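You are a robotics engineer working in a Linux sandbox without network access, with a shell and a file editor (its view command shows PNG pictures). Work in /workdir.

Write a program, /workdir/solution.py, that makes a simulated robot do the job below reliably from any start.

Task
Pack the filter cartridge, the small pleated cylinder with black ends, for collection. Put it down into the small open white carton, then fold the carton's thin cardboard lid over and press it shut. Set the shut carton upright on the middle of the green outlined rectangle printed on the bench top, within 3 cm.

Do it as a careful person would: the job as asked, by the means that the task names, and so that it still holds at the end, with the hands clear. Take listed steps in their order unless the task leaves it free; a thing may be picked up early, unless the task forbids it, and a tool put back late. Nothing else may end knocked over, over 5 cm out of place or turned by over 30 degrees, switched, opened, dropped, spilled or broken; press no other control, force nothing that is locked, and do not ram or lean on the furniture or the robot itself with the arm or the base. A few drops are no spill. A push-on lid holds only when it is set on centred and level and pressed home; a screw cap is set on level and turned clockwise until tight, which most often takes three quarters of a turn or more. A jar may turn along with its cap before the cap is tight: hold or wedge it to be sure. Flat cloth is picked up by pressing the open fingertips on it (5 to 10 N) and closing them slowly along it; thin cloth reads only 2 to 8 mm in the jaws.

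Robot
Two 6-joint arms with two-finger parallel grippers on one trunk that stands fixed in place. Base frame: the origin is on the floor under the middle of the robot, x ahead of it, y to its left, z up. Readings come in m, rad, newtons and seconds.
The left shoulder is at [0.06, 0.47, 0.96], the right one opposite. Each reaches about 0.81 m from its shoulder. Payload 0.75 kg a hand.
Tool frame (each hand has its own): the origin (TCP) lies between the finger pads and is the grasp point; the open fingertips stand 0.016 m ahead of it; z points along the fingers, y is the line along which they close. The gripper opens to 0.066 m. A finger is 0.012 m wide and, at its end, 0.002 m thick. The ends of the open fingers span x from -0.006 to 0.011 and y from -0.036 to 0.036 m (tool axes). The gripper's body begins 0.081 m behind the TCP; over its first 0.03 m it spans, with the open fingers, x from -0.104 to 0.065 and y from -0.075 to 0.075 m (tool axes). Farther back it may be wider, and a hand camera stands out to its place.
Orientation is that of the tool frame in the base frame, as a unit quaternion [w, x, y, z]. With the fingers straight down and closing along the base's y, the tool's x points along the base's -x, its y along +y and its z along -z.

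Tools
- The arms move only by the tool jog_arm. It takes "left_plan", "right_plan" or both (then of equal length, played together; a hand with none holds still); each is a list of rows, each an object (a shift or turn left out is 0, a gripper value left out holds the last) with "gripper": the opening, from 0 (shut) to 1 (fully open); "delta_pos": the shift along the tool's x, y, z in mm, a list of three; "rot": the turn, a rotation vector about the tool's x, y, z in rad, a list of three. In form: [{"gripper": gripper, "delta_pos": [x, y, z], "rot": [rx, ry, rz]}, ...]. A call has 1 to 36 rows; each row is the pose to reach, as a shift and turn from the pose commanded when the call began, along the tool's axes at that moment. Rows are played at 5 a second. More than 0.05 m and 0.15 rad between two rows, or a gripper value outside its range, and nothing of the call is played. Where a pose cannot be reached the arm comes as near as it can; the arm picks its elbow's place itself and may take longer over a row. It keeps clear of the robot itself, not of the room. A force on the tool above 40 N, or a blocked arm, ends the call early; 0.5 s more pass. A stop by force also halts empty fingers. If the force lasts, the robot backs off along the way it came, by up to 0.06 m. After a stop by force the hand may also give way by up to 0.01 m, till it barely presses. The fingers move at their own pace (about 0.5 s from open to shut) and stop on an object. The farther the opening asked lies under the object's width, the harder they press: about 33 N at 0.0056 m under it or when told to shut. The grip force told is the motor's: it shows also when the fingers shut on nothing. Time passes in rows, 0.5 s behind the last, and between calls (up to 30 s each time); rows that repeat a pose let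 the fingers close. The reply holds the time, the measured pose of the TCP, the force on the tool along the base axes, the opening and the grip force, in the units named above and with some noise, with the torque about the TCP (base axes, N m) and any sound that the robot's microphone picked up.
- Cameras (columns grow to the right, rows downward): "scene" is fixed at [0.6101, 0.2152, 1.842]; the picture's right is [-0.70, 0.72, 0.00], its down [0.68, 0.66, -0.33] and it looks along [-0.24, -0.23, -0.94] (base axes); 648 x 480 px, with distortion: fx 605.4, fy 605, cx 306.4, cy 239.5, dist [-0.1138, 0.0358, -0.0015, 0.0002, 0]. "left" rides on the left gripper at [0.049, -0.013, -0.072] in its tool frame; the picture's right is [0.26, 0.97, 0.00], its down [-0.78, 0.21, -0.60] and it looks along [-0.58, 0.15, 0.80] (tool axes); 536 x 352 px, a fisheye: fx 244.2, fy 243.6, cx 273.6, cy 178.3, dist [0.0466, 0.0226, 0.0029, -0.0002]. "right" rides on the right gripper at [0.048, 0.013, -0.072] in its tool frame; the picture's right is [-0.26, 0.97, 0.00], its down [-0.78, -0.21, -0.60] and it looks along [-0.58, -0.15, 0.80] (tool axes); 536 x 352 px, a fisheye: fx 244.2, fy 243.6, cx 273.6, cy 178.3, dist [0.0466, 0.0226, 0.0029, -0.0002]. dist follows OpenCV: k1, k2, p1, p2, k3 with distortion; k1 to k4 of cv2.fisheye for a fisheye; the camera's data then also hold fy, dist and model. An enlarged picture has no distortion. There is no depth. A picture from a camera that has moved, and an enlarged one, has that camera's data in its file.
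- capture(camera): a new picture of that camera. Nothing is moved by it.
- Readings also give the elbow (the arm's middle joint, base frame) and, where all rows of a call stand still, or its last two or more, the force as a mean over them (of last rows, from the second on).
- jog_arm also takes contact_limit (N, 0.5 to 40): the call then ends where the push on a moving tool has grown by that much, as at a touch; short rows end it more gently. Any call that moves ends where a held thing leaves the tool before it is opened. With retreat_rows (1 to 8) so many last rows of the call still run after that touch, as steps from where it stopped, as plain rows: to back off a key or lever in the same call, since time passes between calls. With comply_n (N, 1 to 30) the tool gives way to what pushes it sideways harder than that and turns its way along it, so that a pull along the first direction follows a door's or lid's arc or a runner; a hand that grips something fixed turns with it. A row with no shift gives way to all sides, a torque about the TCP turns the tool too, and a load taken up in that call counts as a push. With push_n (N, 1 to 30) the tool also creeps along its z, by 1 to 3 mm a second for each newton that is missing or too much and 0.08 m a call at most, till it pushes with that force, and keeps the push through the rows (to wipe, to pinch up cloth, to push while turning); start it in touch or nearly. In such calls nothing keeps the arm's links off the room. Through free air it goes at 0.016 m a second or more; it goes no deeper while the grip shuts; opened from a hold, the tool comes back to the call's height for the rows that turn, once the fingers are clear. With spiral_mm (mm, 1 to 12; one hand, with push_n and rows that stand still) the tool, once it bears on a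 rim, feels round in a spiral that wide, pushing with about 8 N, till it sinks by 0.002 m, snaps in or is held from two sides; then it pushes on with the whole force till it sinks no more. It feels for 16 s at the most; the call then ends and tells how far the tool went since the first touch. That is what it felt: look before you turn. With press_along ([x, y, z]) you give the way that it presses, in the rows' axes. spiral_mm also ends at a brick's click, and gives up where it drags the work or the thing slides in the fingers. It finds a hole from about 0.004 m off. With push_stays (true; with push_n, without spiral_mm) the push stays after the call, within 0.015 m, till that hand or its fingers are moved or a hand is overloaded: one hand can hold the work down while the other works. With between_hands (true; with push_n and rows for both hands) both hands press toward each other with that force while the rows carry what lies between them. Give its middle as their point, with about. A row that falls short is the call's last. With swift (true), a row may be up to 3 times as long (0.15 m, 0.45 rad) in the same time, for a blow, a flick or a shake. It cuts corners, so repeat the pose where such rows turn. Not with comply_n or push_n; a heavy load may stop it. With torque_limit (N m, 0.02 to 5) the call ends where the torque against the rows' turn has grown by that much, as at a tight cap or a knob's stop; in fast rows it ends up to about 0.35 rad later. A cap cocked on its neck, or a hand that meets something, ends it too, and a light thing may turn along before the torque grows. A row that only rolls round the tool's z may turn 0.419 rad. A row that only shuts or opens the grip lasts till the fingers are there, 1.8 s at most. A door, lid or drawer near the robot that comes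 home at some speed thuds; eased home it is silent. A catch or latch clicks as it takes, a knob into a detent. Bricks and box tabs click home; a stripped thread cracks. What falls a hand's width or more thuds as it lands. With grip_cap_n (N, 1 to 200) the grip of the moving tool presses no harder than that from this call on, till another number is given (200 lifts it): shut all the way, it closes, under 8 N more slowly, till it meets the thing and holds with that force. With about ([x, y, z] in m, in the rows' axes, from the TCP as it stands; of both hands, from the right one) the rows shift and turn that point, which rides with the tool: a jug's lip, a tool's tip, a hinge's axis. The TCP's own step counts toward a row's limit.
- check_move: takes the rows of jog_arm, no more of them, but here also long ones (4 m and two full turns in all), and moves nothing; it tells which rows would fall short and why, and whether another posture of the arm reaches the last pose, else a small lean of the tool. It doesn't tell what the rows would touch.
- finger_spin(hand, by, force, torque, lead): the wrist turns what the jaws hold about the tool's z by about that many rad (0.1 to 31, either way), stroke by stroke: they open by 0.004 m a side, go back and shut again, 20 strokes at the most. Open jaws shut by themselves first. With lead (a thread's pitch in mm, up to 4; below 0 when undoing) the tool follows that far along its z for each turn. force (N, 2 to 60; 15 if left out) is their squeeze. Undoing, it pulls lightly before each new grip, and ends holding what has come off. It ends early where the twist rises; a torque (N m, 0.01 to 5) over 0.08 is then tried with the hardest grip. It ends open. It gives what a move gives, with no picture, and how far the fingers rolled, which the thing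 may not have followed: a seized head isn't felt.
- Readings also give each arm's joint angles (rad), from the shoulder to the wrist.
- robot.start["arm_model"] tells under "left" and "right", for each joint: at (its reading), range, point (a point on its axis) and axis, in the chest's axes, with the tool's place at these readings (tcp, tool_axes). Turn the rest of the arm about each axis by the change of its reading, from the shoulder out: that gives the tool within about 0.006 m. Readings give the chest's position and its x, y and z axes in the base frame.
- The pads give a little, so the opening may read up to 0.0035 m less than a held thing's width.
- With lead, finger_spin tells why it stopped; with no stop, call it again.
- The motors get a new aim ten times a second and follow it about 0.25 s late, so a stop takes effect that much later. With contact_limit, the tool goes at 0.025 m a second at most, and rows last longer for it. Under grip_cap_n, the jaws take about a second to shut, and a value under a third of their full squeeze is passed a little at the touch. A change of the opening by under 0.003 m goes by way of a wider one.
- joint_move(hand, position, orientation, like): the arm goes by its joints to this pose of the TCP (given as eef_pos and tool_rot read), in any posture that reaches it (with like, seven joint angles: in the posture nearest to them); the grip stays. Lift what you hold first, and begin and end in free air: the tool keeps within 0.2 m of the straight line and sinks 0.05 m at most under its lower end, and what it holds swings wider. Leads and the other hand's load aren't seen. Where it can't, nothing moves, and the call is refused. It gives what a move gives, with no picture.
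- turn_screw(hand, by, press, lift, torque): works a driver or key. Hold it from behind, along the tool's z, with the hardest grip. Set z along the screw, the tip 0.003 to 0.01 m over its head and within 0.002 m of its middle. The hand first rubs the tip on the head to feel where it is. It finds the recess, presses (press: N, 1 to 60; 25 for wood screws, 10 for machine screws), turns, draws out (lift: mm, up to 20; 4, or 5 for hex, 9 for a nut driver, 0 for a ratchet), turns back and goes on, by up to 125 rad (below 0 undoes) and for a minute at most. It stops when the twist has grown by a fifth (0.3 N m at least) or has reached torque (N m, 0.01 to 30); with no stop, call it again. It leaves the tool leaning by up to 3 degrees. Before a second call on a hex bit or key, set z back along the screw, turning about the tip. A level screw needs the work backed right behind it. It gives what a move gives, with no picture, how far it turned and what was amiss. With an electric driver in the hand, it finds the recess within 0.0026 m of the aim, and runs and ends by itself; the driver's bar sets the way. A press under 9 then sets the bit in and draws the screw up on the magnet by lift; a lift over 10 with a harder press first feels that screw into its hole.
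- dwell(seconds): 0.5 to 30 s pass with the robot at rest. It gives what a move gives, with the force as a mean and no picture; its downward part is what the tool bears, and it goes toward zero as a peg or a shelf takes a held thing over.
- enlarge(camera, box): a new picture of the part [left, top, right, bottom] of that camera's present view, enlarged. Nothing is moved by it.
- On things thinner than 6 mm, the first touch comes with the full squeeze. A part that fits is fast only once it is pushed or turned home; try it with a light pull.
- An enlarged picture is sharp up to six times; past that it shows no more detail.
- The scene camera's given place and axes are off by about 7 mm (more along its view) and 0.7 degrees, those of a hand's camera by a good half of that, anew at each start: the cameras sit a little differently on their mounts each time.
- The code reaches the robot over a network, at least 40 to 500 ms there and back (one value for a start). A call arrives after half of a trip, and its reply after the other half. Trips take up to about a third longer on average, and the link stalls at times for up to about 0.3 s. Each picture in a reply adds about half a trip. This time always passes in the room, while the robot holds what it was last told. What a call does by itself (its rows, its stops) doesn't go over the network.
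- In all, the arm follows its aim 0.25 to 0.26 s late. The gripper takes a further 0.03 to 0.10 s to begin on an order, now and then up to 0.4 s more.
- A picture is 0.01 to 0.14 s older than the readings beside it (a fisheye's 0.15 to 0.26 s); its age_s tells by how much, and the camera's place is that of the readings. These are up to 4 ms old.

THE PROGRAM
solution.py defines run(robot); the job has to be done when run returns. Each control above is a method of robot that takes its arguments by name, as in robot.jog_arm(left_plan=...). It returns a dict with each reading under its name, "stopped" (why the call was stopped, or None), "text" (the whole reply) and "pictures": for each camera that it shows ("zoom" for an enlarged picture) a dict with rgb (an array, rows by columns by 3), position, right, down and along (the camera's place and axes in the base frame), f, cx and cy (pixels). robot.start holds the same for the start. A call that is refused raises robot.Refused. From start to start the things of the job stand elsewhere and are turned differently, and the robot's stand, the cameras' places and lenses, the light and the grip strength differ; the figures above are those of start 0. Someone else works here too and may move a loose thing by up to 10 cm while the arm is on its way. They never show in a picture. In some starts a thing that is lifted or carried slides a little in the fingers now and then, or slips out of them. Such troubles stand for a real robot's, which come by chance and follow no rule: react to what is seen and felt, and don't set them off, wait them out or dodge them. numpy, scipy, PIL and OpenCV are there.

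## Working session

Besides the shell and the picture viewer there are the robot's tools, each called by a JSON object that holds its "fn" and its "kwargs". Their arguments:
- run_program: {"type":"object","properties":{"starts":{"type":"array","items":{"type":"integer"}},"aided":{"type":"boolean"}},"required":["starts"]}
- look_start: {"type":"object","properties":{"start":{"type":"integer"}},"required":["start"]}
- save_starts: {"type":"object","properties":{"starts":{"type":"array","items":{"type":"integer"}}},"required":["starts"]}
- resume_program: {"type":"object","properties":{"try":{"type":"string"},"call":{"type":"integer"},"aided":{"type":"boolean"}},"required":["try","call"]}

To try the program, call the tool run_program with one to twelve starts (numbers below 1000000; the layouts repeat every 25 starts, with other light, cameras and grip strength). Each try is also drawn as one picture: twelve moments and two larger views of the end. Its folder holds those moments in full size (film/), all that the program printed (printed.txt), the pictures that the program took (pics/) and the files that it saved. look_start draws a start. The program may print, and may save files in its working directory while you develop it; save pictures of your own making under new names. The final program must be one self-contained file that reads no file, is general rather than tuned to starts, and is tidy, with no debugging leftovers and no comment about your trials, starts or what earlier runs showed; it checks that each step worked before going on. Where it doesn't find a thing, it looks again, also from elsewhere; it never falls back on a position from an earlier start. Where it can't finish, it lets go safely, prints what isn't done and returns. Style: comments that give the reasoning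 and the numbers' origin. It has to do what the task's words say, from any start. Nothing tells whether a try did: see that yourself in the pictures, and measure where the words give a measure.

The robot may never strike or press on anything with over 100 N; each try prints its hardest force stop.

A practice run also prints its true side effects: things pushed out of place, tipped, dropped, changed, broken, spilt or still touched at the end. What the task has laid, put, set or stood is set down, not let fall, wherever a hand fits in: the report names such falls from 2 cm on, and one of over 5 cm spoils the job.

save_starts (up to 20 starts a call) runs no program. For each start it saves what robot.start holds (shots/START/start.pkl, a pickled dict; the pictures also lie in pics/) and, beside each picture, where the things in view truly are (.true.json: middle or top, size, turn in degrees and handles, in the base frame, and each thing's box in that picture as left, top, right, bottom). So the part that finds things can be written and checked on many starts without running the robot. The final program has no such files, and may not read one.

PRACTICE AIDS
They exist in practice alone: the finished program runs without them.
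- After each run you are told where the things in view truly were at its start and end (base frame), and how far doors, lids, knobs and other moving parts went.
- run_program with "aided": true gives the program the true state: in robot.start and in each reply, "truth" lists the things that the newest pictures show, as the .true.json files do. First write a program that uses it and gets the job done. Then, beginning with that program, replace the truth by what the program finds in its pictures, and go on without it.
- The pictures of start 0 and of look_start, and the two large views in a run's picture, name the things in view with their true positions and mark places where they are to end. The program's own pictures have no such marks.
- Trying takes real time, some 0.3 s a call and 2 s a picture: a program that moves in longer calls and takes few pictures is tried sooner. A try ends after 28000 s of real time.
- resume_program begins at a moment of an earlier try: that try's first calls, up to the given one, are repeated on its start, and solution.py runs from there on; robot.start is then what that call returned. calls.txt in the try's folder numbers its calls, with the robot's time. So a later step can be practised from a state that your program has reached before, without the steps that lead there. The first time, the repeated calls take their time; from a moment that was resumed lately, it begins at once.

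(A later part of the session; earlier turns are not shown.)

```bash
cd /workdir; ls -R runs/003_start0; cat runs/003_start0/calls.txt; grep -E "^t:|left_eef|left_tool|left_cont|refus|^\{" runs/003_start0/printed.txt
```

```text
runs/003_start0:
calls.txt
film
film.png
pics
printed.txt
solution.py

runs/003_start0/film:
00_0s.png
01_0s.png
02_0s.png
03_0s.png
04_0s.png
05_0s.png
06_5s.png
07_5s.png
08_5s.png
09_5s.png
10_5s.png
11_5s.png

runs/003_start0/pics:
000_left.json
000_left.png
000_right.json
000_right.png
000_scene.json
000_scene.png
001_zoom.json
001_zoom.png
002_zoom.json
002_zoom.png
009_left.json
009_left.png
010_zoom.json
010_zoom.png
1 0.1 s enlarge
2 0.3 s enlarge
3 1.9 s joint_move
4 3.8 s joint_move
5 3.9 s capture
6 4.1 s enlarge
7 5.0 s jog_arm
{'position': array([0.6101, 0.2152, 1.842 ]), 'right': array([-0.6955,  0.7185,  0.    ]), 'down': array([ 0.6774,  0.6557, -0.3335]), 'along': array([-0.2396, -0.2319, -0.9428]), 'f': 2658.2, 'cx': 423.3, 'cy': -200.4, 'age_s': 0.058, 'rgb': (481, 648, 3)}
t: 1.9
left_eef_pos: [0.2551, 0.1375, 1.1525]
left_tool_rot: [-0.003, 0.0, 1.0, 0.003]
left_contact_force: [-1.3, 0.9, -2.4]
refused it found no way there; nothing moved
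refused it found no way there; nothing moved
refused it found no way there; nothing moved
refused it found no way there; nothing moved
t: 3.8
left_eef_pos: [0.3966, 0.0801, 1.0463]
left_tool_rot: [0.166, -0.002, 0.986, 0.005]
left_contact_force: [-2.7, 1.8, 2.2]
{'position': array([0.3275, 0.065 , 1.0961]), 'right': array([-0.2443,  0.9668, -0.0745]), 'down': array([0.5372, 0.1989, 0.8197]), 'along': array([ 0.8073,  0.1602, -0.568 ]), 'f': 244.2, 'cx': 273.6, 'cy': 178.3, 'fy': 243.6, 'dist': array([ 0.0466,  0.0226,  0.0029, -0.0002]), 'model': 'fisheye', 'age_s': 0.184, 'rgb': (352, 536, 3)}
{'position': array([0.3281, 0.0646, 1.096 ]), 'right': array([-0.2416,  0.9672, -0.079 ]), 'down': array([0.5344, 0.2005, 0.821 ]), 'along': array([ 0.8099,  0.1562, -0.5653]), 'f': 429.0, 'cx': 264.3, 'cy': 203.0, 'age_s': 0.164, 'rgb': (536, 536, 3)}
t: 5.0
left_eef_pos: [0.3935, 0.081, 1.0551]
left_tool_rot: [0.164, 0.0, 0.986, 0.01]
left_contact_force: [-8.5, 14.4, -8.1]
chest axes: [[1.0, 0.0, 0.0], [0.0, 1.0, 0.0], [0.0, 0.0, 1.0]] dict_keys([]) dict_keys(['stopped', 'text', 't', 'left_eef_pos', 'left_tool_rot', 'left_contact_force', 'left_ft_torque', 'left_opening', 'left_finger_force', 'left_joint angles', 'left_elbow', 'right_eef_pos', 'right_tool_rot', 'right_contact_force', 'right_ft_torque', 'right_opening', 'right_finger_force', 'right_joint angles', 'right_elbow', "left joints allow a turn about the tool's z of", 'chest position', 'chest axes', 'truth', 'pictures'])
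```

View /workdir/runs/003_start0/film.png

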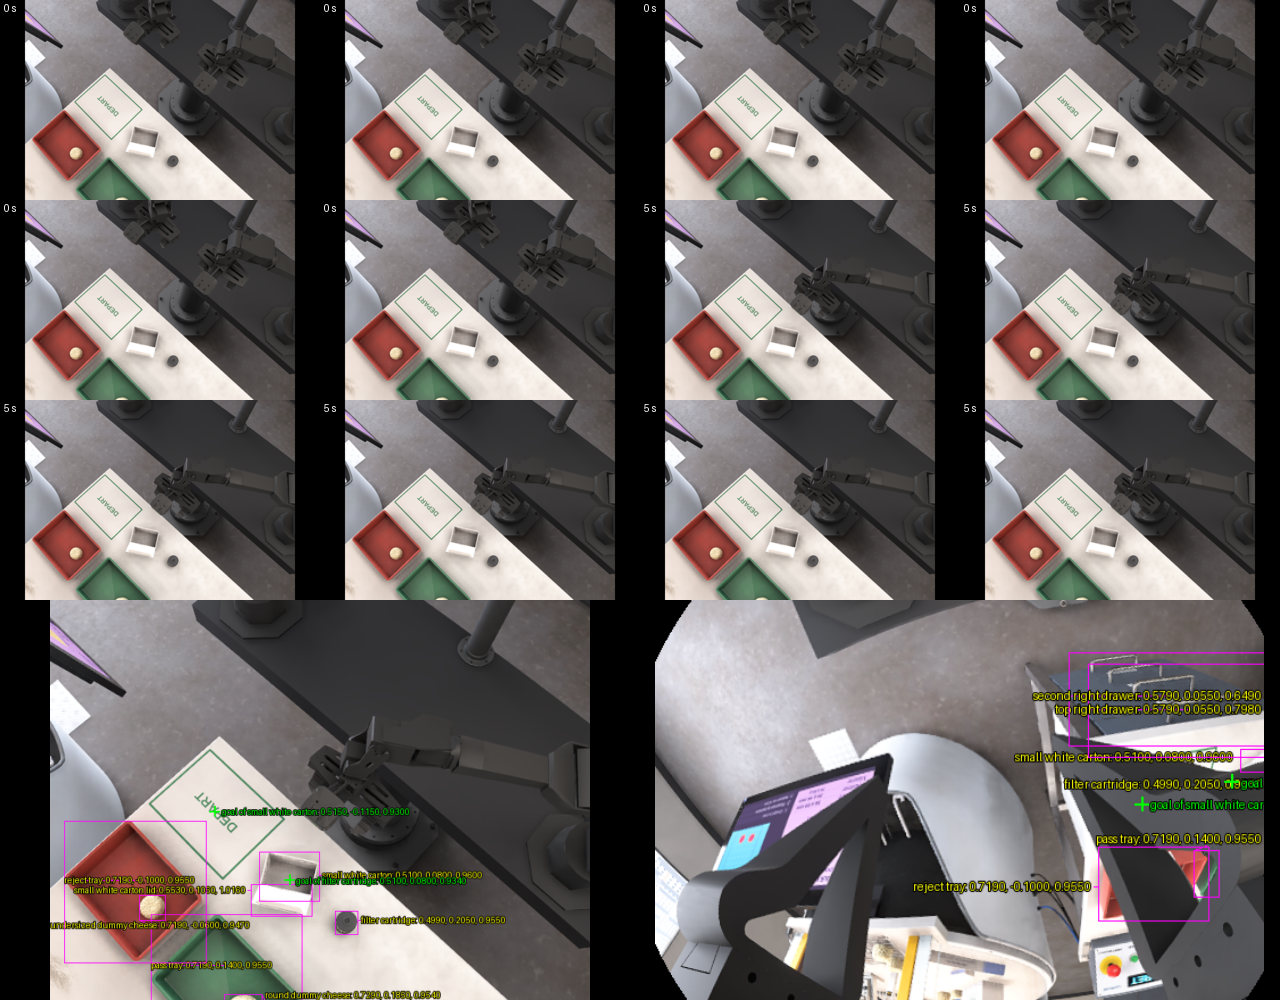

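View /workdir/runs/003_start0/pics/001_zoom.png

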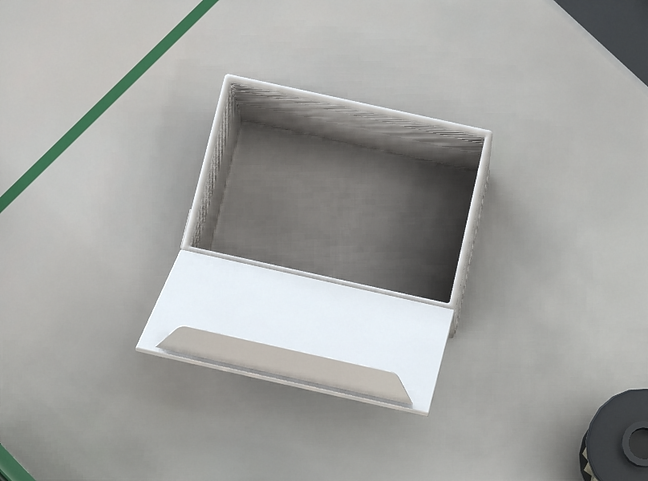

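View /workdir/runs/003_start0/pics/009_left.png

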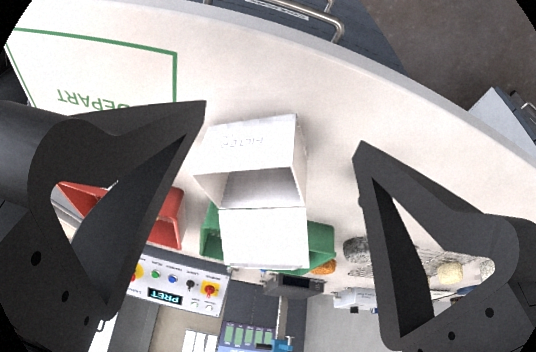

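View /workdir/runs/003_start0/pics/010_zoom.png

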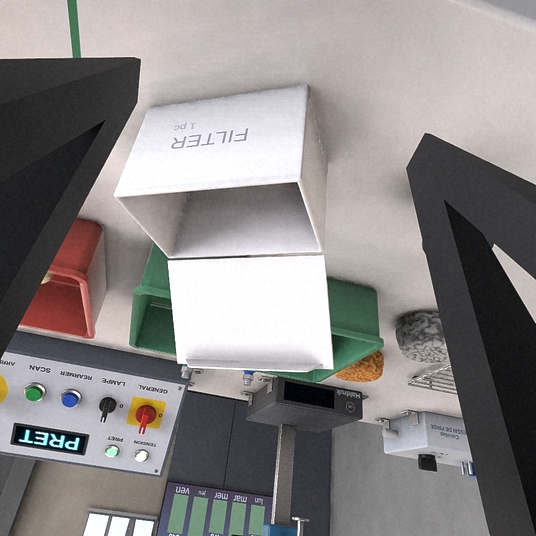

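```bash
mkdir -p /workdir/dev; cd /workdir/dev; cat > kin0.py <<'E'
import numpy as np, pickle
from scipy.spatial.transform import Rotation as Rot
def Rx(a): c,s=np.cos(a),np.sin(a); return np.array([[1,0,0],[0,c,-s],[0,s,c]])
def Ry(a): c,s=np.cos(a),np.sin(a); return np.array([[c,0,s],[0,1,0],[-s,0,c]])
def Rz(a): c,s=np.cos(a),np.sin(a); return np.array([[c,-s,0],[s,c,0],[0,0,1]])
def q2R(q): return Rot.from_quat([q[1],q[2],q[3],q[0]]).as_matrix()
def R2q(R):
    x,y,z,w=Rot.from_matrix(R).as_quat(); return [float(w),float(x),float(y),float(z)]
def pose(R,p):
    T=np.eye(4); T[:3,:3]=R; T[:3,3]=p; return T
SH={'left':np.array([0.06,0.47,0.96]),'right':np.array([0.06,-0.47,0.96])}
SG={'left':np.array([-1,1,1,-1,1,-1.]),'right':np.ones(6)}
UP=np.array([0.05955,0,0.3]); FORE=0.3; HAND=0.1998
def q6(hand,q7): return np.array(q7)[[0,1,3,4,5,6]]*SG[hand]
def q7(hand,q): q=np.array(q)*SG[hand]; return [float(v) for v in (q[0],q[1],0,q[2],q[3],q[4],q[5])]
def fk(hand,q):
    R1=Rz(q[0]); R3=R1@Ry(q[1]+q[2]); R=R3@Rz(q[3])@Ry(q[4])@Rz(q[5])
    return pose(R,SH[hand]+R1@Ry(q[1])@UP+R3[:,2]*FORE+R[:,2]*HAND)
def ik(hand,T):
    w=T[:3,3]-T[:3,2]*HAND-SH[hand]; d=np.linalg.norm(w); L=np.linalg.norm(UP)
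    if d>L+FORE-1e-4: return None
    q1=np.arctan2(w[1],w[0]); off=np.arctan2(UP[0],UP[2])
    a=np.arctan2(np.hypot(w[0],w[1]),w[2])-np.arccos((L*L+d*d-FORE**2)/(2*L*d))
    b=np.arccos((d*d-L*L-FORE**2)/(2*L*FORE))
    M=(Rz(q1)@Ry(a+b)).T@T[:3,:3]
    return np.array([q1,a-off,b+off,np.arctan2(M[1,2],M[0,2]),np.arccos(np.clip(M[2,2],-1,1)),np.arctan2(M[2,1],-M[2,0])])
def tool_R(az,tilt,roll=0):
    return Rz(np.radians(az))@Ry(np.pi-np.radians(tilt))@Rz(np.radians(roll))
E
cat > t1.py <<'E'
from kin0 import *
for s in range(0,12):
    d=pickle.load(open(f'../shots/{s}/start.pkl','rb'))
    for h in ('left','right'):
        m=d['arm_model'][h]; q=q6(h,m['at']); T=fk(h,q)
        print(s,h,np.round((T[:3,3]-[0,0,0.96]-m['tcp'])*1000,1),np.round(np.abs(T[:3,:3].T-np.array(m['tool_axes'])).max(),4),np.round(ik(h,T)-q,4).max(), d[h+'_eef_pos'],d[h+'_tool_rot'], np.round((T[:3,3]-d[h+'_eef_pos'])*1000,1))
    p=d['pictures']; print('   ',p['scene']['position'],p['scene']['f'],p['left']['f'],p['left']['cx'],p['left']['cy'],p['right']['f'],p['left']['dist'])
    for h in ('left','right'):
        R=q2R(d[h+'_tool_rot']); c=p[h]; print('     ',h,np.round(R.T@(c['position']-d[h+'_eef_pos']),4),np.round(R.T@c['along'],3),np.round(R.T@c['right'],3))
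E
python t1.py
```

```text
0 left [-0.1  0.  -0. ] 0.0008 0.0 [0.2556, 0.1378, 1.1524] [-0.002, -0.001, 1.0, 0.004] [-0.4  0.  -0. ]
0 right [-0.  -0.1  0. ] 0.0008 0.0 [0.275, -0.0928, 1.1513] [-0.003, -0.001, 1.0, -0.005] [-0.1  0.  -0.1]
    [0.6101 0.2152 1.842 ] 605.4 244.2 273.6 178.3 244.2 [ 0.0466  0.0226  0.0029 -0.0002]
      left [ 0.0493 -0.0139 -0.0704] [-0.577  0.153  0.802] [ 0.255  0.967 -0.001]
      right [ 0.0478  0.0134 -0.072 ] [-0.575 -0.154  0.803] [-0.257  0.967  0.001]
1 left [-0.1 -0.  -0.1] 0.0009 0.0 [0.2975, 0.1935, 1.1527] [-0.003, 0.001, 1.0, 0.003] [-0.1  0.1 -0.1]
1 right [-0.1 -0.  -0.1] 0.0009 -0.0 [0.3006, -0.4705, 1.1582] [-0.003, -0.001, 1.0, -0.001] [-0.3 -0.  -0.1]
    [-0.0036 -0.1875  1.8861] 578.6 244.2 273.6 178.3 244.2 [ 0.0466  0.0226  0.0029 -0.0002]
      left [ 0.0477 -0.0129 -0.0714] [-0.576  0.154  0.803] [ 0.256  0.967 -0.001]
      right [ 0.0485  0.0134 -0.0722] [-0.575 -0.154  0.803] [-0.257  0.966  0.001]
2 left [-0.1  0.  -0.1] 0.0008 0.0 [0.2669, 0.115, 1.1521] [-0.003, 0.0, 1.0, 0.005] [-0.1  0.1 -0. ]
2 right [-0.1  0.  -0.1] 0.0009 0.0 [0.2689, -0.1091, 1.1514] [-0.004, 0.0, 1.0, -0.006] [-0.1  0.1 -0.1]
    [ 0.499  -0.0539  1.9235] 474.5 244.2 273.6 178.3 244.2 [ 0.0466  0.0226  0.0029 -0.0002]
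      left [ 0.0476 -0.0127 -0.0712] [-0.579  0.152  0.801] [0.256 0.967 0.001]
      right [ 0.0489  0.0133 -0.0719] [-0.579 -0.153  0.801] [-0.255  0.967  0.   ]
3 left [-0.1  0.  -0.1] 0.0008 -0.0 [0.3076, 0.1764, 1.153] [-0.003, 0.001, 1.0, 0.004] [-0.1 -0.1 -0.4]
3 right [-0.1  0.  -0.1] 0.0009 0.0 [0.2786, -0.0821, 1.152] [-0.003, -0.001, 1.0, -0.005] [-0.3  0.2  0. ]
    [0.4807 0.3277 1.8392] 526.6 244.2 273.6 178.3 244.2 [ 0.0466  0.0226  0.0029 -0.0002]
      left [ 0.0488 -0.0135 -0.0711] [-0.576  0.154  0.802] [ 0.257  0.966 -0.001]
      right [ 0.0482  0.0127 -0.0721] [-0.578 -0.152  0.802] [-0.256  0.967 -0.002]
4 left [-0.1  0.  -0. ] 0.001 0.0 [0.2603, 0.129, 1.1527] [-0.003, 0.001, 1.0, 0.004] [-0.2 -0.1 -0. ]
4 right [-0.1  0.  -0. ] 0.0009 0.0 [0.2671, -0.1141, 1.1521] [-0.003, 0.0, 1.0, -0.005] [-0.1  0.   0.1]
    [ 0.2063 -0.1482  1.9296] 548.1 244.2 273.6 178.3 244.2 [ 0.0466  0.0226  0.0029 -0.0002]
      left [ 0.0483 -0.0139 -0.0713] [-0.578  0.155  0.801] [ 0.257  0.966 -0.002]
      right [ 0.0478  0.013  -0.0721] [-0.579 -0.152  0.801] [-0.256  0.967 -0.001]
5 left [-0.1  0.  -0.1] 0.0008 -0.0 [0.3455, 0.3737, 1.154] [-0.003, 0.001, 1.0, 0.002] [ 0.  -0.1 -0.2]
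5 right [-0.1 -0.1 -0. ] 0.0009 0.0 [0.3006, -0.4702, 1.1581] [-0.004, -0.001, 1.0, -0.001] [-0.2  0.   0.1]
    [ 0.1075 -0.0381  1.9622] 605.4 244.2 273.6 178.3 244.2 [ 0.0466  0.0226  0.0029 -0.0002]
      left [ 0.0474 -0.0128 -0.0715] [-0.577  0.154  0.802] [0.258 0.966 0.   ]
      right [ 0.0487  0.0133 -0.0719] [-0.579 -0.152  0.801] [-0.255  0.967 -0.001]
6 left [-0.1 -0.1 -0. ] 0.0009 0.0 [0.3075, 0.1762, 1.1523] [-0.004, 0.001, 1.0, 0.004] [-0.1 -0.1 -0.2]
6 right [-0.   0.  -0.1] 0.0008 0.0 [0.2815, -0.0708, 1.1515] [-0.003, -0.001, 1.0, -0.005] [-0.  -0.1 -0.1]
    [0.6529 0.0034 2.1963] 605.4 244.2 273.6 178.3 244.2 [ 0.0466  0.0226  0.0029 -0.0002]
      left [ 0.048  -0.0122 -0.0713] [-0.576  0.154  0.802] [ 0.257  0.966 -0.001]
      right [ 0.049   0.013  -0.0721] [-0.577 -0.153  0.802] [-0.256  0.967 -0.001]
7 left [-0.1  0.  -0.1] 0.0009 0.0 [0.2761, 0.2224, 1.1534] [-0.003, 0.0, 1.0, 0.003] [-0.1 -0.1 -0.1]
7 right [-0.1 -0.1 -0.1] 0.0008 0.0 [0.3004, -0.4695, 1.1583] [-0.003, 0.001, 1.0, 0.001] [-0.1 -0.2 -0.1]
    [ 0.0239 -0.2344  1.8927] 536.4 244.2 273.6 178.3 244.2 [ 0.0466  0.0226  0.0029 -0.0002]
      left [ 0.0489 -0.0129 -0.0716] [-0.579  0.153  0.801] [ 0.254  0.967 -0.001]
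      right [ 0.0482  0.0122 -0.0723] [-0.577 -0.153  0.803] [-0.257  0.966 -0.001]
8 left [-0.   0.1 -0.1] 0.0009 0.0 [0.2999, 0.1892, 1.1522] [-0.003, 0.001, 1.0, 0.004] [-0.1  0.1 -0.1]
8 right [-0.1  0.  -0. ] 0.0008 -0.0 [0.3006, -0.4703, 1.1584] [-0.003, -0.002, 1.0, -0.001] [-0.1  0.  -0. ]
    [ 0.3614 -0.1657  1.9335] 601.1 244.2 273.6 178.3 244.2 [ 0.0466  0.0226  0.0029 -0.0002]
      left [ 0.0478 -0.0132 -0.0716] [-0.575  0.155  0.803] [ 0.257  0.966 -0.002]
      right [ 0.0481  0.013  -0.0723] [-0.576 -0.152  0.803] [-0.257  0.967 -0.001]
9 left [-0. -0.  0.] 0.0009 0.0 [0.3004, 0.47, 1.1581] [-0.004, -0.001, 1.0, 0.001] [-0.1 -0.2 -0.2]
9 right [-0.1 -0.  -0.1] 0.0009 0.0 [0.2604, -0.1282, 1.1527] [-0.002, -0.002, 1.0, -0.004] [-0.1  0.1 -0.1]
    [ 0.4521 -0.0978  2.0098] 517.7 244.2 273.6 178.3 244.2 [ 0.0466  0.0226  0.0029 -0.0002]
      left [ 0.049  -0.0128 -0.071 ] [-0.578  0.153  0.802] [0.256 0.967 0.   ]
      right [ 0.0482  0.0125 -0.0721] [-0.576 -0.154  0.803] [-0.257  0.967  0.001]
10 left [-0.1 -0.  -0.1] 0.0008 0.0 [0.2793, 0.0796, 1.1518] [-0.003, 0.001, 1.0, 0.005] [ 0.   0.2 -0.2]
10 right [-0.1 -0.  -0.1] 0.0008 0.0 [0.2564, -0.1351, 1.1527] [-0.001, 0.0, 1.0, -0.004] [ 0.1 -0.1  0. ]
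    [0.2625 0.0799 2.2623] 605.4 244.2 273.6 178.3 244.2 [ 0.0466  0.0226  0.0029 -0.0002]
      left [ 0.0484 -0.012  -0.071 ] [-0.577  0.154  0.803] [ 0.257  0.966 -0.001]
      right [ 0.0488  0.0124 -0.0723] [-0.576 -0.153  0.803] [-0.256  0.967  0.001]
11 left [-0.  0. -0.] 0.0008 0.0 [0.3109, 0.2808, 1.1526] [-0.003, 0.0, 1.0, 0.003] [-0.1  0.  -0. ]
11 right [-0. -0.  0.] 0.0007 -0.0 [0.3003, -0.4696, 1.1584] [-0.004, 0.001, 1.0, 0.001] [ 0.2 -0.  -0.2]
    [-0.03   -0.1703  1.8743] 506.6 244.2 273.6 178.3 244.2 [ 0.0466  0.0226  0.0029 -0.0002]
      left [ 0.048  -0.0122 -0.071 ] [-0.576  0.155  0.802] [ 0.255  0.967 -0.003]
      right [ 0.049   0.0127 -0.0716] [-0.579 -0.153  0.801] [-0.256  0.967 -0.   ]
```

```bash
cd /workdir/dev; cat > e2.py <<'E'
class A:
    def __init__(s,robot,hand): s.r=robot; s.h=hand; s.log=[]
    def jm(s,T):
        q=ik(s.h,T)
        r=s.r.joint_move(hand=s.h,position=T[:3,3].tolist(),orientation=R2q(T[:3,:3]),like=q7(s.h,q)); s.cmd=T; s.rec('jm',r); return r
    def rec(s,tag,r):
        s.log.append(dict(tag=tag,t=r['t'],cmd=ik(s.h,s.cmd),q=q6(s.h,r[s.h+'_joint angles']),p=r[s.h+'_eef_pos'],rot=r[s.h+'_tool_rot'],F=r[s.h+'_contact_force'],M=r[s.h+'_ft_torque'],st=r['stopped']))
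    def jog(s,Ts,tag='jog',**k):
        rows=[]
        for T in Ts:
            D=np.linalg.inv(s.cmd)@T
            rows.append({'delta_pos':(D[:3,3]*1000).tolist(),'rot':Rot.from_matrix(D[:3,:3]).as_rotvec().tolist()})
        r=s.r.jog_arm(**{s.h+'_plan':rows},**k); s.cmd=Ts[-1]; s.rec(tag,r); return r
def run(robot):
    rng=np.random.default_rng(1); out={}
    for h,sg in (('left',1),('right',-1)):
        a=A(robot,h)
        T0=pose(tool_R(-40*sg,30),[0.42,0.17*sg,1.12]); a.jm(T0); q0=ik(h,T0)
        r=robot.dwell(seconds=1.0); a.rec('dwell',r)
        print(robot.check_move(**{h+'_plan':[{'delta_pos':[0,0,1]}]})['text'])
        # single joints: staircase up and down
        for j in range(6):
            for d in (0.04,0.03,0.02,0.01,0,-0.01,-0.02,-0.03,-0.04,0):
                q=q0.copy(); q[j]+=d; a.jog([fk(h,q)],'j%d'%j)
        for k in range(25):
            q=q0+rng.uniform(-1,1,6)*[.1,.08,.08,.2,.15,.3]; qa=ik(h,a.cmd); n=int(rng.choice([5,10]))
            a.jog([fk(h,qa+(q-qa)*(i+1)/n) for i in range(n)],'rnd%d'%n)
            if k%5==0: r=robot.dwell(seconds=1.0); a.rec('dwell',r)
        out[h]=a.log
        a.jm(pose(tool_R(0,0),[0.3,0.47*sg,1.16]))
    pickle.dump(out,open('log.pkl','wb'))
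E
cat kin0.py e2.py > ../solution.py
```

```text
(no output)
```

{"fn": "run_program", "kwargs": {"starts": [5,8], "aided": true}}

```text
start 5: the program crashed; ended at 235 s after 172 calls; force stops 0; side effects: none; picture: runs/004_start5/film.png
truly, at the start (base frame, m): filter cartridge middle [0.352, 0.31, 0.955], turned -146.0 degrees; small white carton top [0.339, 0.14, 0.934], turned -30.0 degrees; small white carton lid middle [0.364, 0.183, 1.016], turned to 130.0 degrees (shut 0.0, open 150.0); small white carton middle [0.339, 0.14, 0.96], turned -30.0 degrees; green pick-up mark top [0.415, -0.115, 0.93], turned -90.0 degrees; ash grey dummy cheese middle [0.568, 0.315, 0.947], turned -90.0 degrees; round dummy cheese middle [0.583, 0.59, 0.963], turned -90.0 degrees; round dummy cheese middle [0.608, 0.185, 0.954], turned -90.0 degrees; wire rack middle [0.633, 0.52, 0.936], turned -89.0 degrees; pass tray middle [0.598, 0.14, 0.955], turned -90.0 degrees; flat orange dummy cheese middle [0.698, 0.3, 0.944], turned -90.0 degrees; round dummy cheese middle [0.683, 0.585, 0.962], turned -60.0 degrees
truly, at the end (base frame, m): filter cartridge middle [0.352, 0.31, 0.955], turned -146.0 degrees; small white carton top [0.339, 0.14, 0.934], turned -30.0 degrees; small white carton lid middle [0.364, 0.183, 1.016], turned to 130.0 degrees (shut 0.0, open 150.0); small white carton middle [0.339, 0.14, 0.96], turned -30.0 degrees; green pick-up mark top [0.415, -0.115, 0.93], turned -90.0 degrees; reject tray middle [0.598, -0.1, 0.955], turned -90.0 degrees; undersized dummy cheese middle [0.598, -0.06, 0.947], turned -90.0 degrees; round dummy cheese middle [0.583, 0.59, 0.963], turned -90.0 degrees; ash grey dummy cheese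 middle [0.568, 0.315, 0.947], turned -90.0 degrees; wire rack middle [0.633, 0.52, 0.936], turned -89.0 degrees; tall white dummy cheese middle [0.558, 0.74, 0.959], turned -90.0 degrees; pass tray middle [0.598, 0.14, 0.955], turned -90.0 degrees; round dummy cheese middle [0.683, 0.585, 0.962], turned -60.0 degrees; top right drawer middle [0.479, 0.055, 0.798], slid to 0.0 (shut 0.0, open 0.38)
truly, parts that move: small white carton lid turns from 0 (shut) to 150 (open) degrees: 130 at the start, 130 to 130 on the way, 130 at the end; top right drawer slides from 0 (shut) to 380 (open) mm: 0 at the start, 0 to 0 on the way, 0 at the end; second right drawer slides from 0 (shut) to 380 (open) mm: 0 at the start, 0 to 0 on the way, 0 at the end
every row is in reach
every row is in reach
Traceback (most recent call last):
  File "solution.py", line 55, in run
    a.jog([fk(h,qa+(q-qa)*(i+1)/n) for i in range(n)],'rnd%d'%n)
    ~~~~~^^^^^^^^^^^^^^^^^^^^^^^^^^^^^^^^^^^^^^^^^^^^^^^^^^^^^^^
  File "solution.py", line 41, in jog
    r=s.r.jog_arm(**{s.h+'_plan':rows},**k); s.cmd=Ts[-1]; s.rec(tag,r); return r
Refused: row 1 steps farther than a row can; nothing moved

start 8: the program crashed; ended at 190 s after 172 calls; force stops 0; side effects: none; picture: runs/004_start8/film.png
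truly, at the start (base frame, m): filter cartridge middle [0.27, 0.057, 0.955], turned 180.0 degrees; small white carton top [0.414, 0.127, 0.934], turned 89.0 degrees; small white carton lid middle [0.364, 0.128, 1.016], turned to 130.0 degrees (shut 0.0, open 150.0); small white carton middle [0.414, 0.127, 0.96], turned 89.0 degrees; green pick-up mark top [0.365, -0.165, 0.93], turned -90.0 degrees; ash grey dummy cheese middle [0.608, 0.265, 0.947], turned -90.0 degrees; round dummy cheese middle [0.648, 0.135, 0.954], turned -90.0 degrees; pass tray middle [0.638, 0.09, 0.955], turned -90.0 degrees; top right drawer middle [0.429, 0.005, 0.798], slid to 0.0 (shut 0.0, open 0.38)
truly, at the end (base frame, m): filter cartridge middle [0.27, 0.057, 0.955], turned 180.0 degrees; small white carton top [0.414, 0.127, 0.934], turned 89.0 degrees; small white carton lid middle [0.364, 0.128, 1.016], turned to 130.0 degrees (shut 0.0, open 150.0); small white carton middle [0.414, 0.127, 0.96], turned 89.0 degrees; green pick-up mark top [0.365, -0.165, 0.93], turned -90.0 degrees; reject tray middle [0.638, -0.15, 0.955], turned -90.0 degrees; undersized dummy cheese middle [0.638, -0.11, 0.947], turned -90.0 degrees; round dummy cheese middle [0.623, 0.54, 0.963], turned -90.0 degrees; pass tray middle [0.638, 0.09, 0.955], turned -90.0 degrees; top right drawer middle [0.429, 0.005, 0.798], slid to 0.0 (shut 0.0, open 0.38); tall white dummy cheese middle [0.598, 0.69, 0.959], turned -90.0 degrees; ash grey dummy cheese middle [0.608, 0.265, 0.947], turned -90.0 degrees; wire rack middle [0.673, 0.47, 0.936], turned -89.0 degrees; round dummy cheese middle [0.648, 0.135, 0.954], turned -90.0 degrees
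truly, parts that move: small white carton lid turns from 0 (shut) to 150 (open) degrees: 130 at the start, 130 to 130 on the way, 130 at the end; top right drawer slides from 0 (shut) to 380 (open) mm: 0 at the start, 0 to 0 on the way, 0 at the end
every row is in reach
every row is in reach
Traceback (most recent call last):
  File "solution.py", line 55, in run
    a.jog([fk(h,qa+(q-qa)*(i+1)/n) for i in range(n)],'rnd%d'%n)
    ~~~~~^^^^^^^^^^^^^^^^^^^^^^^^^^^^^^^^^^^^^^^^^^^^^^^^^^^^^^^
  File "solution.py", line 41, in jog
    r=s.r.jog_arm(**{s.h+'_plan':rows},**k); s.cmd=Ts[-1]; s.rec(tag,r); return r
Refused: row 1 steps farther than a row can; nothing moved
```

```bash
cd /workdir/dev; sed -i 's/rng.choice(\[5,10\])/rng.choice([7,14])/' e2.py; cat kin0.py e2.py > ../solution.py
```

```text
(no output)
```

{"fn": "run_program", "kwargs": {"starts": [8], "aided": true}}

```text
start 8: the program ran to its end; ended at 250 s after 188 calls; force stops 0; side effects: none; picture: runs/005_start8/film.png
truly, at the start (base frame, m): filter cartridge middle [0.27, 0.057, 0.955], turned 180.0 degrees; small white carton top [0.414, 0.127, 0.934], turned 89.0 degrees; small white carton lid middle [0.364, 0.128, 1.016], turned to 130.0 degrees (shut 0.0, open 150.0); small white carton middle [0.414, 0.127, 0.96], turned 89.0 degrees; green pick-up mark top [0.365, -0.165, 0.93], turned -90.0 degrees; ash grey dummy cheese middle [0.608, 0.265, 0.947], turned -90.0 degrees; round dummy cheese middle [0.648, 0.135, 0.954], turned -90.0 degrees; pass tray middle [0.638, 0.09, 0.955], turned -90.0 degrees; top right drawer middle [0.429, 0.005, 0.798], slid to 0.0 (shut 0.0, open 0.38)
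truly, at the end (base frame, m): filter cartridge middle [0.27, 0.057, 0.955], turned 180.0 degrees; small white carton top [0.414, 0.127, 0.934], turned 89.0 degrees; small white carton lid middle [0.364, 0.128, 1.016], turned to 130.0 degrees (shut 0.0, open 150.0); small white carton middle [0.414, 0.127, 0.96], turned 89.0 degrees; green pick-up mark top [0.365, -0.165, 0.93], turned -90.0 degrees; round dummy cheese middle [0.623, 0.54, 0.963], turned -90.0 degrees; tall white dummy cheese middle [0.598, 0.69, 0.959], turned -90.0 degrees; ash grey dummy cheese middle [0.608, 0.265, 0.947], turned -90.0 degrees; wire rack middle [0.673, 0.47, 0.936], turned -89.0 degrees
truly, parts that move: small white carton lid turns from 0 (shut) to 150 (open) degrees: 130 at the start, 130 to 130 on the way, 130 at the end; top right drawer slides from 0 (shut) to 380 (open) mm: 0 at the start, 0 to 0 on the way, 0 at the end; second right drawer slides from 0 (shut) to 380 (open) mm: 0 at the start, 0 to 0 on the way, 0 at the end
every row is in reach
every row is in reach
```

```bash
cd /workdir/dev; ls ../runs/005_start8; cat > t2.py <<'E'
from kin0 import *
np.set_printoptions(linewidth=200,suppress=True)
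L=pickle.load(open('../runs/005_start8/log.pkl','rb'))
h='left'
prev=None
for e in L[h]:
    if e['tag'][0]=='j' and e['tag']!='jm':
        j=int(e['tag'][1])
        if prev is None or prev['tag']!=e['tag']: print();print(e['tag'],end=' ')
        print('%d:%d'%(round((e['cmd'][j]-L[h][0]['cmd'][j])*1000),round((e['q'][j]-L[h][0]['cmd'][j])*1000)),end='  ')
    else:
        if prev and prev['tag']=='j5': print()
        print(e['tag'],e['t'],'d',np.round((e['cmd']-prev['cmd'])*1000).astype(int) if prev else '','err',np.round((e['q']-e['cmd'])*1000).astype(int),np.round((e['p']-fk(h,e['cmd'])[:3,3])*1000,1),e['F'])
    prev=e
E
python t2.py
```

```text
calls.txt
film
film.png
log.pkl
pics
printed.txt
solution.py
jm 1.6 d  err [-2 35  1  0  3 -5] [  2.5  -4.  -17.3] [13.7, -12.2, 8.5]
dwell 3.2 d [0 0 0 0 0 0] err [-2 32  7  0 -2 -5] [  2.5  -3.8 -17.2] [13.9, -12.7, 7.0]

j0 40:36  30:33  20:20  10:12  0:1  -10:-6  -20:-18  -30:-29  -40:-37  0:-4  
j1 40:41  30:46  20:46  10:44  0:39  -10:27  -20:20  -30:11  -40:-3  0:-3  
j2 40:40  30:40  20:35  10:28  0:14  -10:0  -20:-2  -30:-11  -40:-30  0:-6  
j3 40:32  30:33  20:23  10:11  0:2  -10:-10  -20:-21  -30:-33  -40:-35  0:-10  
j4 40:38  30:33  20:21  10:16  0:7  -10:0  -20:-11  -30:-18  -40:-32  0:2  
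j5 40:39  30:39  20:28  10:21  0:2  -10:-7  -20:-15  -30:-24  -40:-33  0:-3  
rnd7 51.9 d [  2  72 -57 179 -56 -46] err [ 0  7 10 -9 10  4] [-2.9 -0.1 -9. ] [-10.2, 8.9, -6.2]
dwell 53.5 d [0 0 0 0 0 0] err [ 0  7 10 -8  5  4] [-2.  -0.3 -8.3] [-6.6, 3.8, -1.6]
rnd14 56.8 d [-21 -64 -19 -78  68 -56] err [ 5 36  8 -3  5 11] [  4.8  -1.5 -21.6] [5.7, -4.8, -1.9]
rnd14 60.2 d [  76  -39   68 -248  -41  -76] err [-1 38 -6  1 10  2] [  4.2  -3.9 -16.5] [14.0, -11.8, 9.2]
rnd7 62.2 d [ -8  -4   5 339 168 313] err [  3  35  -5 -12   5   0] [  4.   -4.1 -14.5] [8.9, -6.3, 2.5]
rnd7 64.2 d [ -42   -1  -52   -4 -134 -365] err [ 4 33 17 -6  9  4] [  2.8  -1.6 -23.6] [-0.2, 0.7, -7.8]
rnd14 67.5 d [  47   54  121 -372    4  206] err [-1  5 -6  2  4  3] [ 0.7 -0.5  0.1] [1.6, -2.5, 5.7]
dwell 69.1 d [0 0 0 0 0 0] err [-1  7 -4  0  6  3] [ 0.6 -0.6 -1.1] [0.4, -0.2, 4.0]
rnd14 72.5 d [-143    5  -10  221  -81  228] err [ 3  5  9 -7  6  4] [-1.2  1.7 -5.7] [-3.2, 4.9, 0.2]
rnd14 75.9 d [  90   18 -113   91  127  -32] err [-3  4 14 -6  1  8] [-2.4 -0.4 -7.5] [-12.7, 9.5, -10.0]
rnd14 79.3 d [ -64    8    7 -295   52   45] err [5 7 2 1 6 2] [ 1.3  1.2 -4. ] [-4.8, 5.1, -1.7]
rnd14 82.6 d [ 56 -85 -29 226 -41 -15] err [-1 38 10 -5 12  3] [  2.3  -3.7 -22.4] [-0.5, -0.5, -7.4]
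rnd7 84.6 d [ -38   -9  101   64   73 -411] err [ 6 32 -4 -7  6 11] [  4.4  -1.9 -12.9] [8.4, -6.8, 2.0]
dwell 86.2 d [0 0 0 0 0 0] err [ 4 32 -4 -7  7 10] [  4.   -1.7 -13.1] [10.3, -8.3, 4.4]
rnd7 88.1 d [ 123   33   -8 -312  -87  461] err [-3  1  6  6  4 -8] [-1.2  0.5 -3.1] [-1.8, 1.5, 4.2]
rnd14 91.5 d [ -14   74   11   88   29 -424] err [ 1  4  0 -1  2  4] [ 0.7  0.7 -1.5] [4.1, -1.6, 6.4]
rnd14 94.9 d [-153  -10  -79   52 -136  288] err [ 3 13 16 -4 10  0] [ -0.7   1.9 -13.6] [-6.3, 7.5, -6.5]
rnd7 96.9 d [  23  -69  -25  -45   31 -351] err [-1 37 12  1  8  7] [  3.   -3.5 -23.2] [1.6, -2.9, -5.0]
rnd14 100.2 d [ 40  53 104  67 134 316] err [-1  3 -3 -5  7 -2] [-1.3 -1.2 -0.5] [-0.2, -1.1, 3.2]
dwell 101.8 d [0 0 0 0 0 0] err [-1  5 -3 -5  7 -2] [-1.4 -1.1 -1.2] [0.1, -0.2, 2.9]
rnd7 103.7 d [  86  -61  -18  -94   39 -233] err [-2 35 17  0  1  9] [  1.6  -2.  -20.8] [-1.5, 0.0, -10.3]
rnd7 105.7 d [-147  -13   35  201 -260   80] err [  6  38  -7 -11  12   4] [  4.   -2.9 -16.3] [12.9, -12.3, 7.9]
rnd14 109.1 d [ 70  65 -49 -45 213 210] err [-4  2 14  1  3 -5] [-2.9  0.7 -5.8] [-13.5, 10.5, -11.6]
rnd7 111.0 d [   5  -48  -55 -153 -167 -247] err [ 1 37  9  2 18  6] [  3.   -1.5 -23.6] [-0.8, -0.1, -7.6]
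rnd14 114.4 d [-27  33 138 229 152 267] err [ 0  2 -3 -3  4 -3] [-0.  -0.2 -0.1] [2.1, -1.4, 5.1]
dwell 116.0 d [0 0 0 0 0 0] err [ 0  2 -1 -2  4 -3] [-0.5  0.1 -1. ] [2.8, -1.5, 6.0]
rnd14 119.3 d [ 121   18  -75 -279  -91 -328] err [-4  5 13  4  7  4] [-3.   0.7 -8.2] [-13.8, 9.0, -7.8]
rnd14 122.7 d [-157  -29   46   87   84  188] err [ 3 31  3 -3  2 -3] [  3.2  -1.7 -15.1] [11.9, -9.7, 3.1]
rnd7 124.7 d [ 166  -17  -78  221 -193  125] err [-5 36 14 -3  8 -4] [  1.   -4.3 -25. ] [-0.3, -1.2, -7.9]
rnd7 126.7 d [-155   -1  -10   -2   80  145] err [ 2 35  7 -3  5 -1] [  3.7  -2.2 -20.5] [-0.3, 0.7, -8.2]
jm 128.3 d [ 756 -360  209 -134  768 -289] err [-3 26 -3  2 -3  5] [ 6.  -0.6 -5.3] [12.6, -0.7, 8.7]
```

```bash
cd /workdir/dev; cat > cam0.py <<'E'
import cv2
class Cam:
    def __init__(s,p):
        s.rgb=p['rgb']; s.f=np.array([p['f'],p.get('fy',p['f'])]); s.c=np.array([p['cx'],p['cy']]); s.model=p.get('model'); s.dist=p.get('dist')
        U,_,V=np.linalg.svd(np.array([p['right'],p['down'],p['along']]).T); s.T=pose(U@V,p['position'])
    def pix(s,X):
        X=np.asarray(X,float)
        if s.model=='fisheye':
            r=np.hypot(X[...,0],X[...,1])+1e-12; t=np.arctan2(r,X[...,2]); k=s.dist; t2=t*t
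            uv=X[...,:2]*(t*(1+t2*(k[0]+t2*(k[1]+t2*(k[2]+t2*k[3]))))/r)[...,None]
        else:
            uv=X[...,:2]/np.maximum(X[...,2:],1e-6)
            if s.model=='radial':
                k1,k2,p1,p2,k3=s.dist; x,y=uv[...,0],uv[...,1]; r2=x*x+y*y; g=1+r2*(k1+r2*(k2+r2*k3))
                uv=np.stack([x*g+2*p1*x*y+p2*(r2+2*x*x),y*g+p1*(r2+2*y*y)+2*p2*x*y],-1)
        return uv*s.f+s.c
    def project(s,P): return s.pix((np.asarray(P,float)-s.T[:3,3])@s.T[:3,:3])
    def ray(s,uv):
        uv=np.asarray(uv,float); n=(uv.reshape(-1,1,2)-s.c)/s.f
        if s.model=='fisheye':
            n=n[:,0]; rd=np.linalg.norm(n,axis=1)+1e-12; t=rd.copy(); k=s.dist
            for _ in range(12): t2=t*t; t=rd/(1+t2*(k[0]+t2*(k[1]+t2*(k[2]+t2*k[3]))))
            d=np.c_[n*(np.sin(t)/rd)[:,None],np.cos(t)]
        else:
            if s.model=='radial': n=cv2.undistortPoints(n,np.eye(3),np.array(s.dist))
            d=np.c_[n[:,0],np.ones(len(n))]
        return d.reshape(uv.shape[:-1]+(3,))
    def on_plane(s,uv,z):
        d=s.ray(uv)@s.T[:3,:3].T; return s.T[:3,3]+d*((z-s.T[2,3])/d[...,2:])
E
cat > e3.py <<'E'
def run(robot):
    out=[]
    sc=Cam(robot.start['pictures']['scene'])
    def jm(h,T):
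        q=ik(h,T)
        try: return robot.joint_move(hand=h,position=T[:3,3].tolist(),orientation=R2q(T[:3,:3]),like=q7(h,q))
        except Exception as e: print('refused',e)
    def shot(tag,r): out.append((tag,r))
    jm('right',pose(tool_R(0,0),[0.3,-0.47,1.16]))
    for roll in (0,90):
        T=pose(tool_R(-35,90,roll),[0.55,0.13,1.15]); jm('left',T)
        u,v=sc.project(T[:3,3]-0.05*T[:3,2])
        shot('side%d'%roll,robot.enlarge(camera='scene',box=[int(u-108),int(v-80),int(u+108),int(v+80)]))
    jm('left',pose(tool_R(-42,30),[0.46,0.12,1.08]))
    for g in (1,0.6,0.3,0,1):
        robot.jog_arm(left_plan=[{'gripper':g}]*4)
        shot('g%g'%g,robot.capture(camera='left'))
    shot('zoomfull',robot.enlarge(camera='left',box=[68,26,468,326]))
    for az,t,p in [(-42,45,[0.47,0.115,1.05]),(-42,10,[0.40,0.15,1.08]),(-58,40,[0.49,0.11,1.03]),(-30,20,[0.47,0.22,1.02]),(-30,20,[0.44,0.24,1.07]),(-42,0,[0.36,0.2,1.12])]:
        if jm('left',pose(tool_R(az,t),p)): robot.dwell(seconds=0.5); shot('L',robot.capture(camera='left'))
    jm('left',pose(tool_R(0,0),[0.3,0.47,1.16]))
    for az,t,p in [(50,45,[0.45,0.0,1.07]),(50,55,[0.48,0.04,1.05]),(40,20,[0.42,-0.17,1.10]),(50,0,[0.35,-0.15,1.12])]:
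        if jm('right',pose(tool_R(az,t),p)): robot.dwell(seconds=0.5); shot('R',robot.capture(camera='right'))
    pickle.dump(out,open('log.pkl','wb'))
E
cat kin0.py cam0.py e3.py > ../solution.py
```

```text
(no output)
```

{"fn": "run_program", "kwargs": {"starts": [0], "aided": true}}

```text
start 0: the program ran to its end; ended at 53 s after 48 calls; force stops 0; side effects: none; picture: runs/006_start0/film.png
truly, at the start (base frame, m): filter cartridge middle [0.499, 0.205, 0.955], turned 3.0 degrees; small white carton top [0.51, 0.08, 0.934], turned -58.0 degrees; small white carton lid middle [0.553, 0.106, 1.016], turned to 130.0 degrees (shut 0.0, open 150.0); small white carton middle [0.51, 0.08, 0.96], turned -58.0 degrees; green pick-up mark top [0.515, -0.115, 0.93], turned -90.0 degrees
truly, at the end (base frame, m): filter cartridge middle [0.492, 0.254, 0.948], turned 7.0 degrees; small white carton top [0.509, 0.08, 0.934], turned -58.0 degrees; small white carton lid middle [0.553, 0.107, 1.015], turned to 133.3 degrees (shut 0.0, open 150.0); small white carton middle [0.509, 0.08, 0.96], turned -58.0 degrees; green pick-up mark top [0.515, -0.115, 0.93], turned -90.0 degrees; reject tray middle [0.719, -0.1, 0.955], turned -90.0 degrees; undersized dummy cheese middle [0.719, -0.06, 0.947], turned -90.0 degrees; top right drawer middle [0.579, 0.055, 0.798], slid to 0.0 (shut 0.0, open 0.38)
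truly, parts that move: small white carton lid turns from 0 (shut) to 150 (open) degrees: 130 at the start, 130 to 133.3 on the way, 133.3 at the end; top right drawer slides from 0 (shut) to 380 (open) mm: 0 at the start, 0 to 0 on the way, 0 at the end; second right drawer slides from 0 (shut) to 380 (open) mm: 0 at the start, 0 to 0 on the way, 0 at the end
```

```bash
cd /workdir/dev; cat > t3.py <<'E'
from kin0 import *
import cv2
L=pickle.load(open('../runs/006_start0/log.pkl','rb'))
print([(t,list(r['pictures'])) for t,r in L])
cv2.imwrite('../pics/a.png',np.hstack([L[i][1]['pictures']['zoom']['rgb'] for i in (0,1)])[...,::-1])
ims=[list(r['pictures'].values())[0]['rgb'] for t,r in L[2:]]
ims=[cv2.resize(i,(536,352)) for i in ims]
ims=ims[:4]+ims[5:]
while len(ims)%3: ims.append(ims[0]*0)
cv2.imwrite('../pics/b.png',np.vstack([np.hstack(ims[i:i+3]) for i in range(0,len(ims),3)])[...,::-1])
E
python t3.py
```

```text
[('side0', ['zoom']), ('side90', ['zoom']), ('g1', ['left']), ('g0.6', ['left']), ('g0.3', ['left']), ('g0', ['left']), ('g1', ['left']), ('zoomfull', ['zoom']), ('L', ['left']), ('L', ['left']), ('L', ['left']), ('L', ['left']), ('L', ['left']), ('L', ['left']), ('R', ['right']), ('R', ['right']), ('R', ['right']), ('R', ['right'])]
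```

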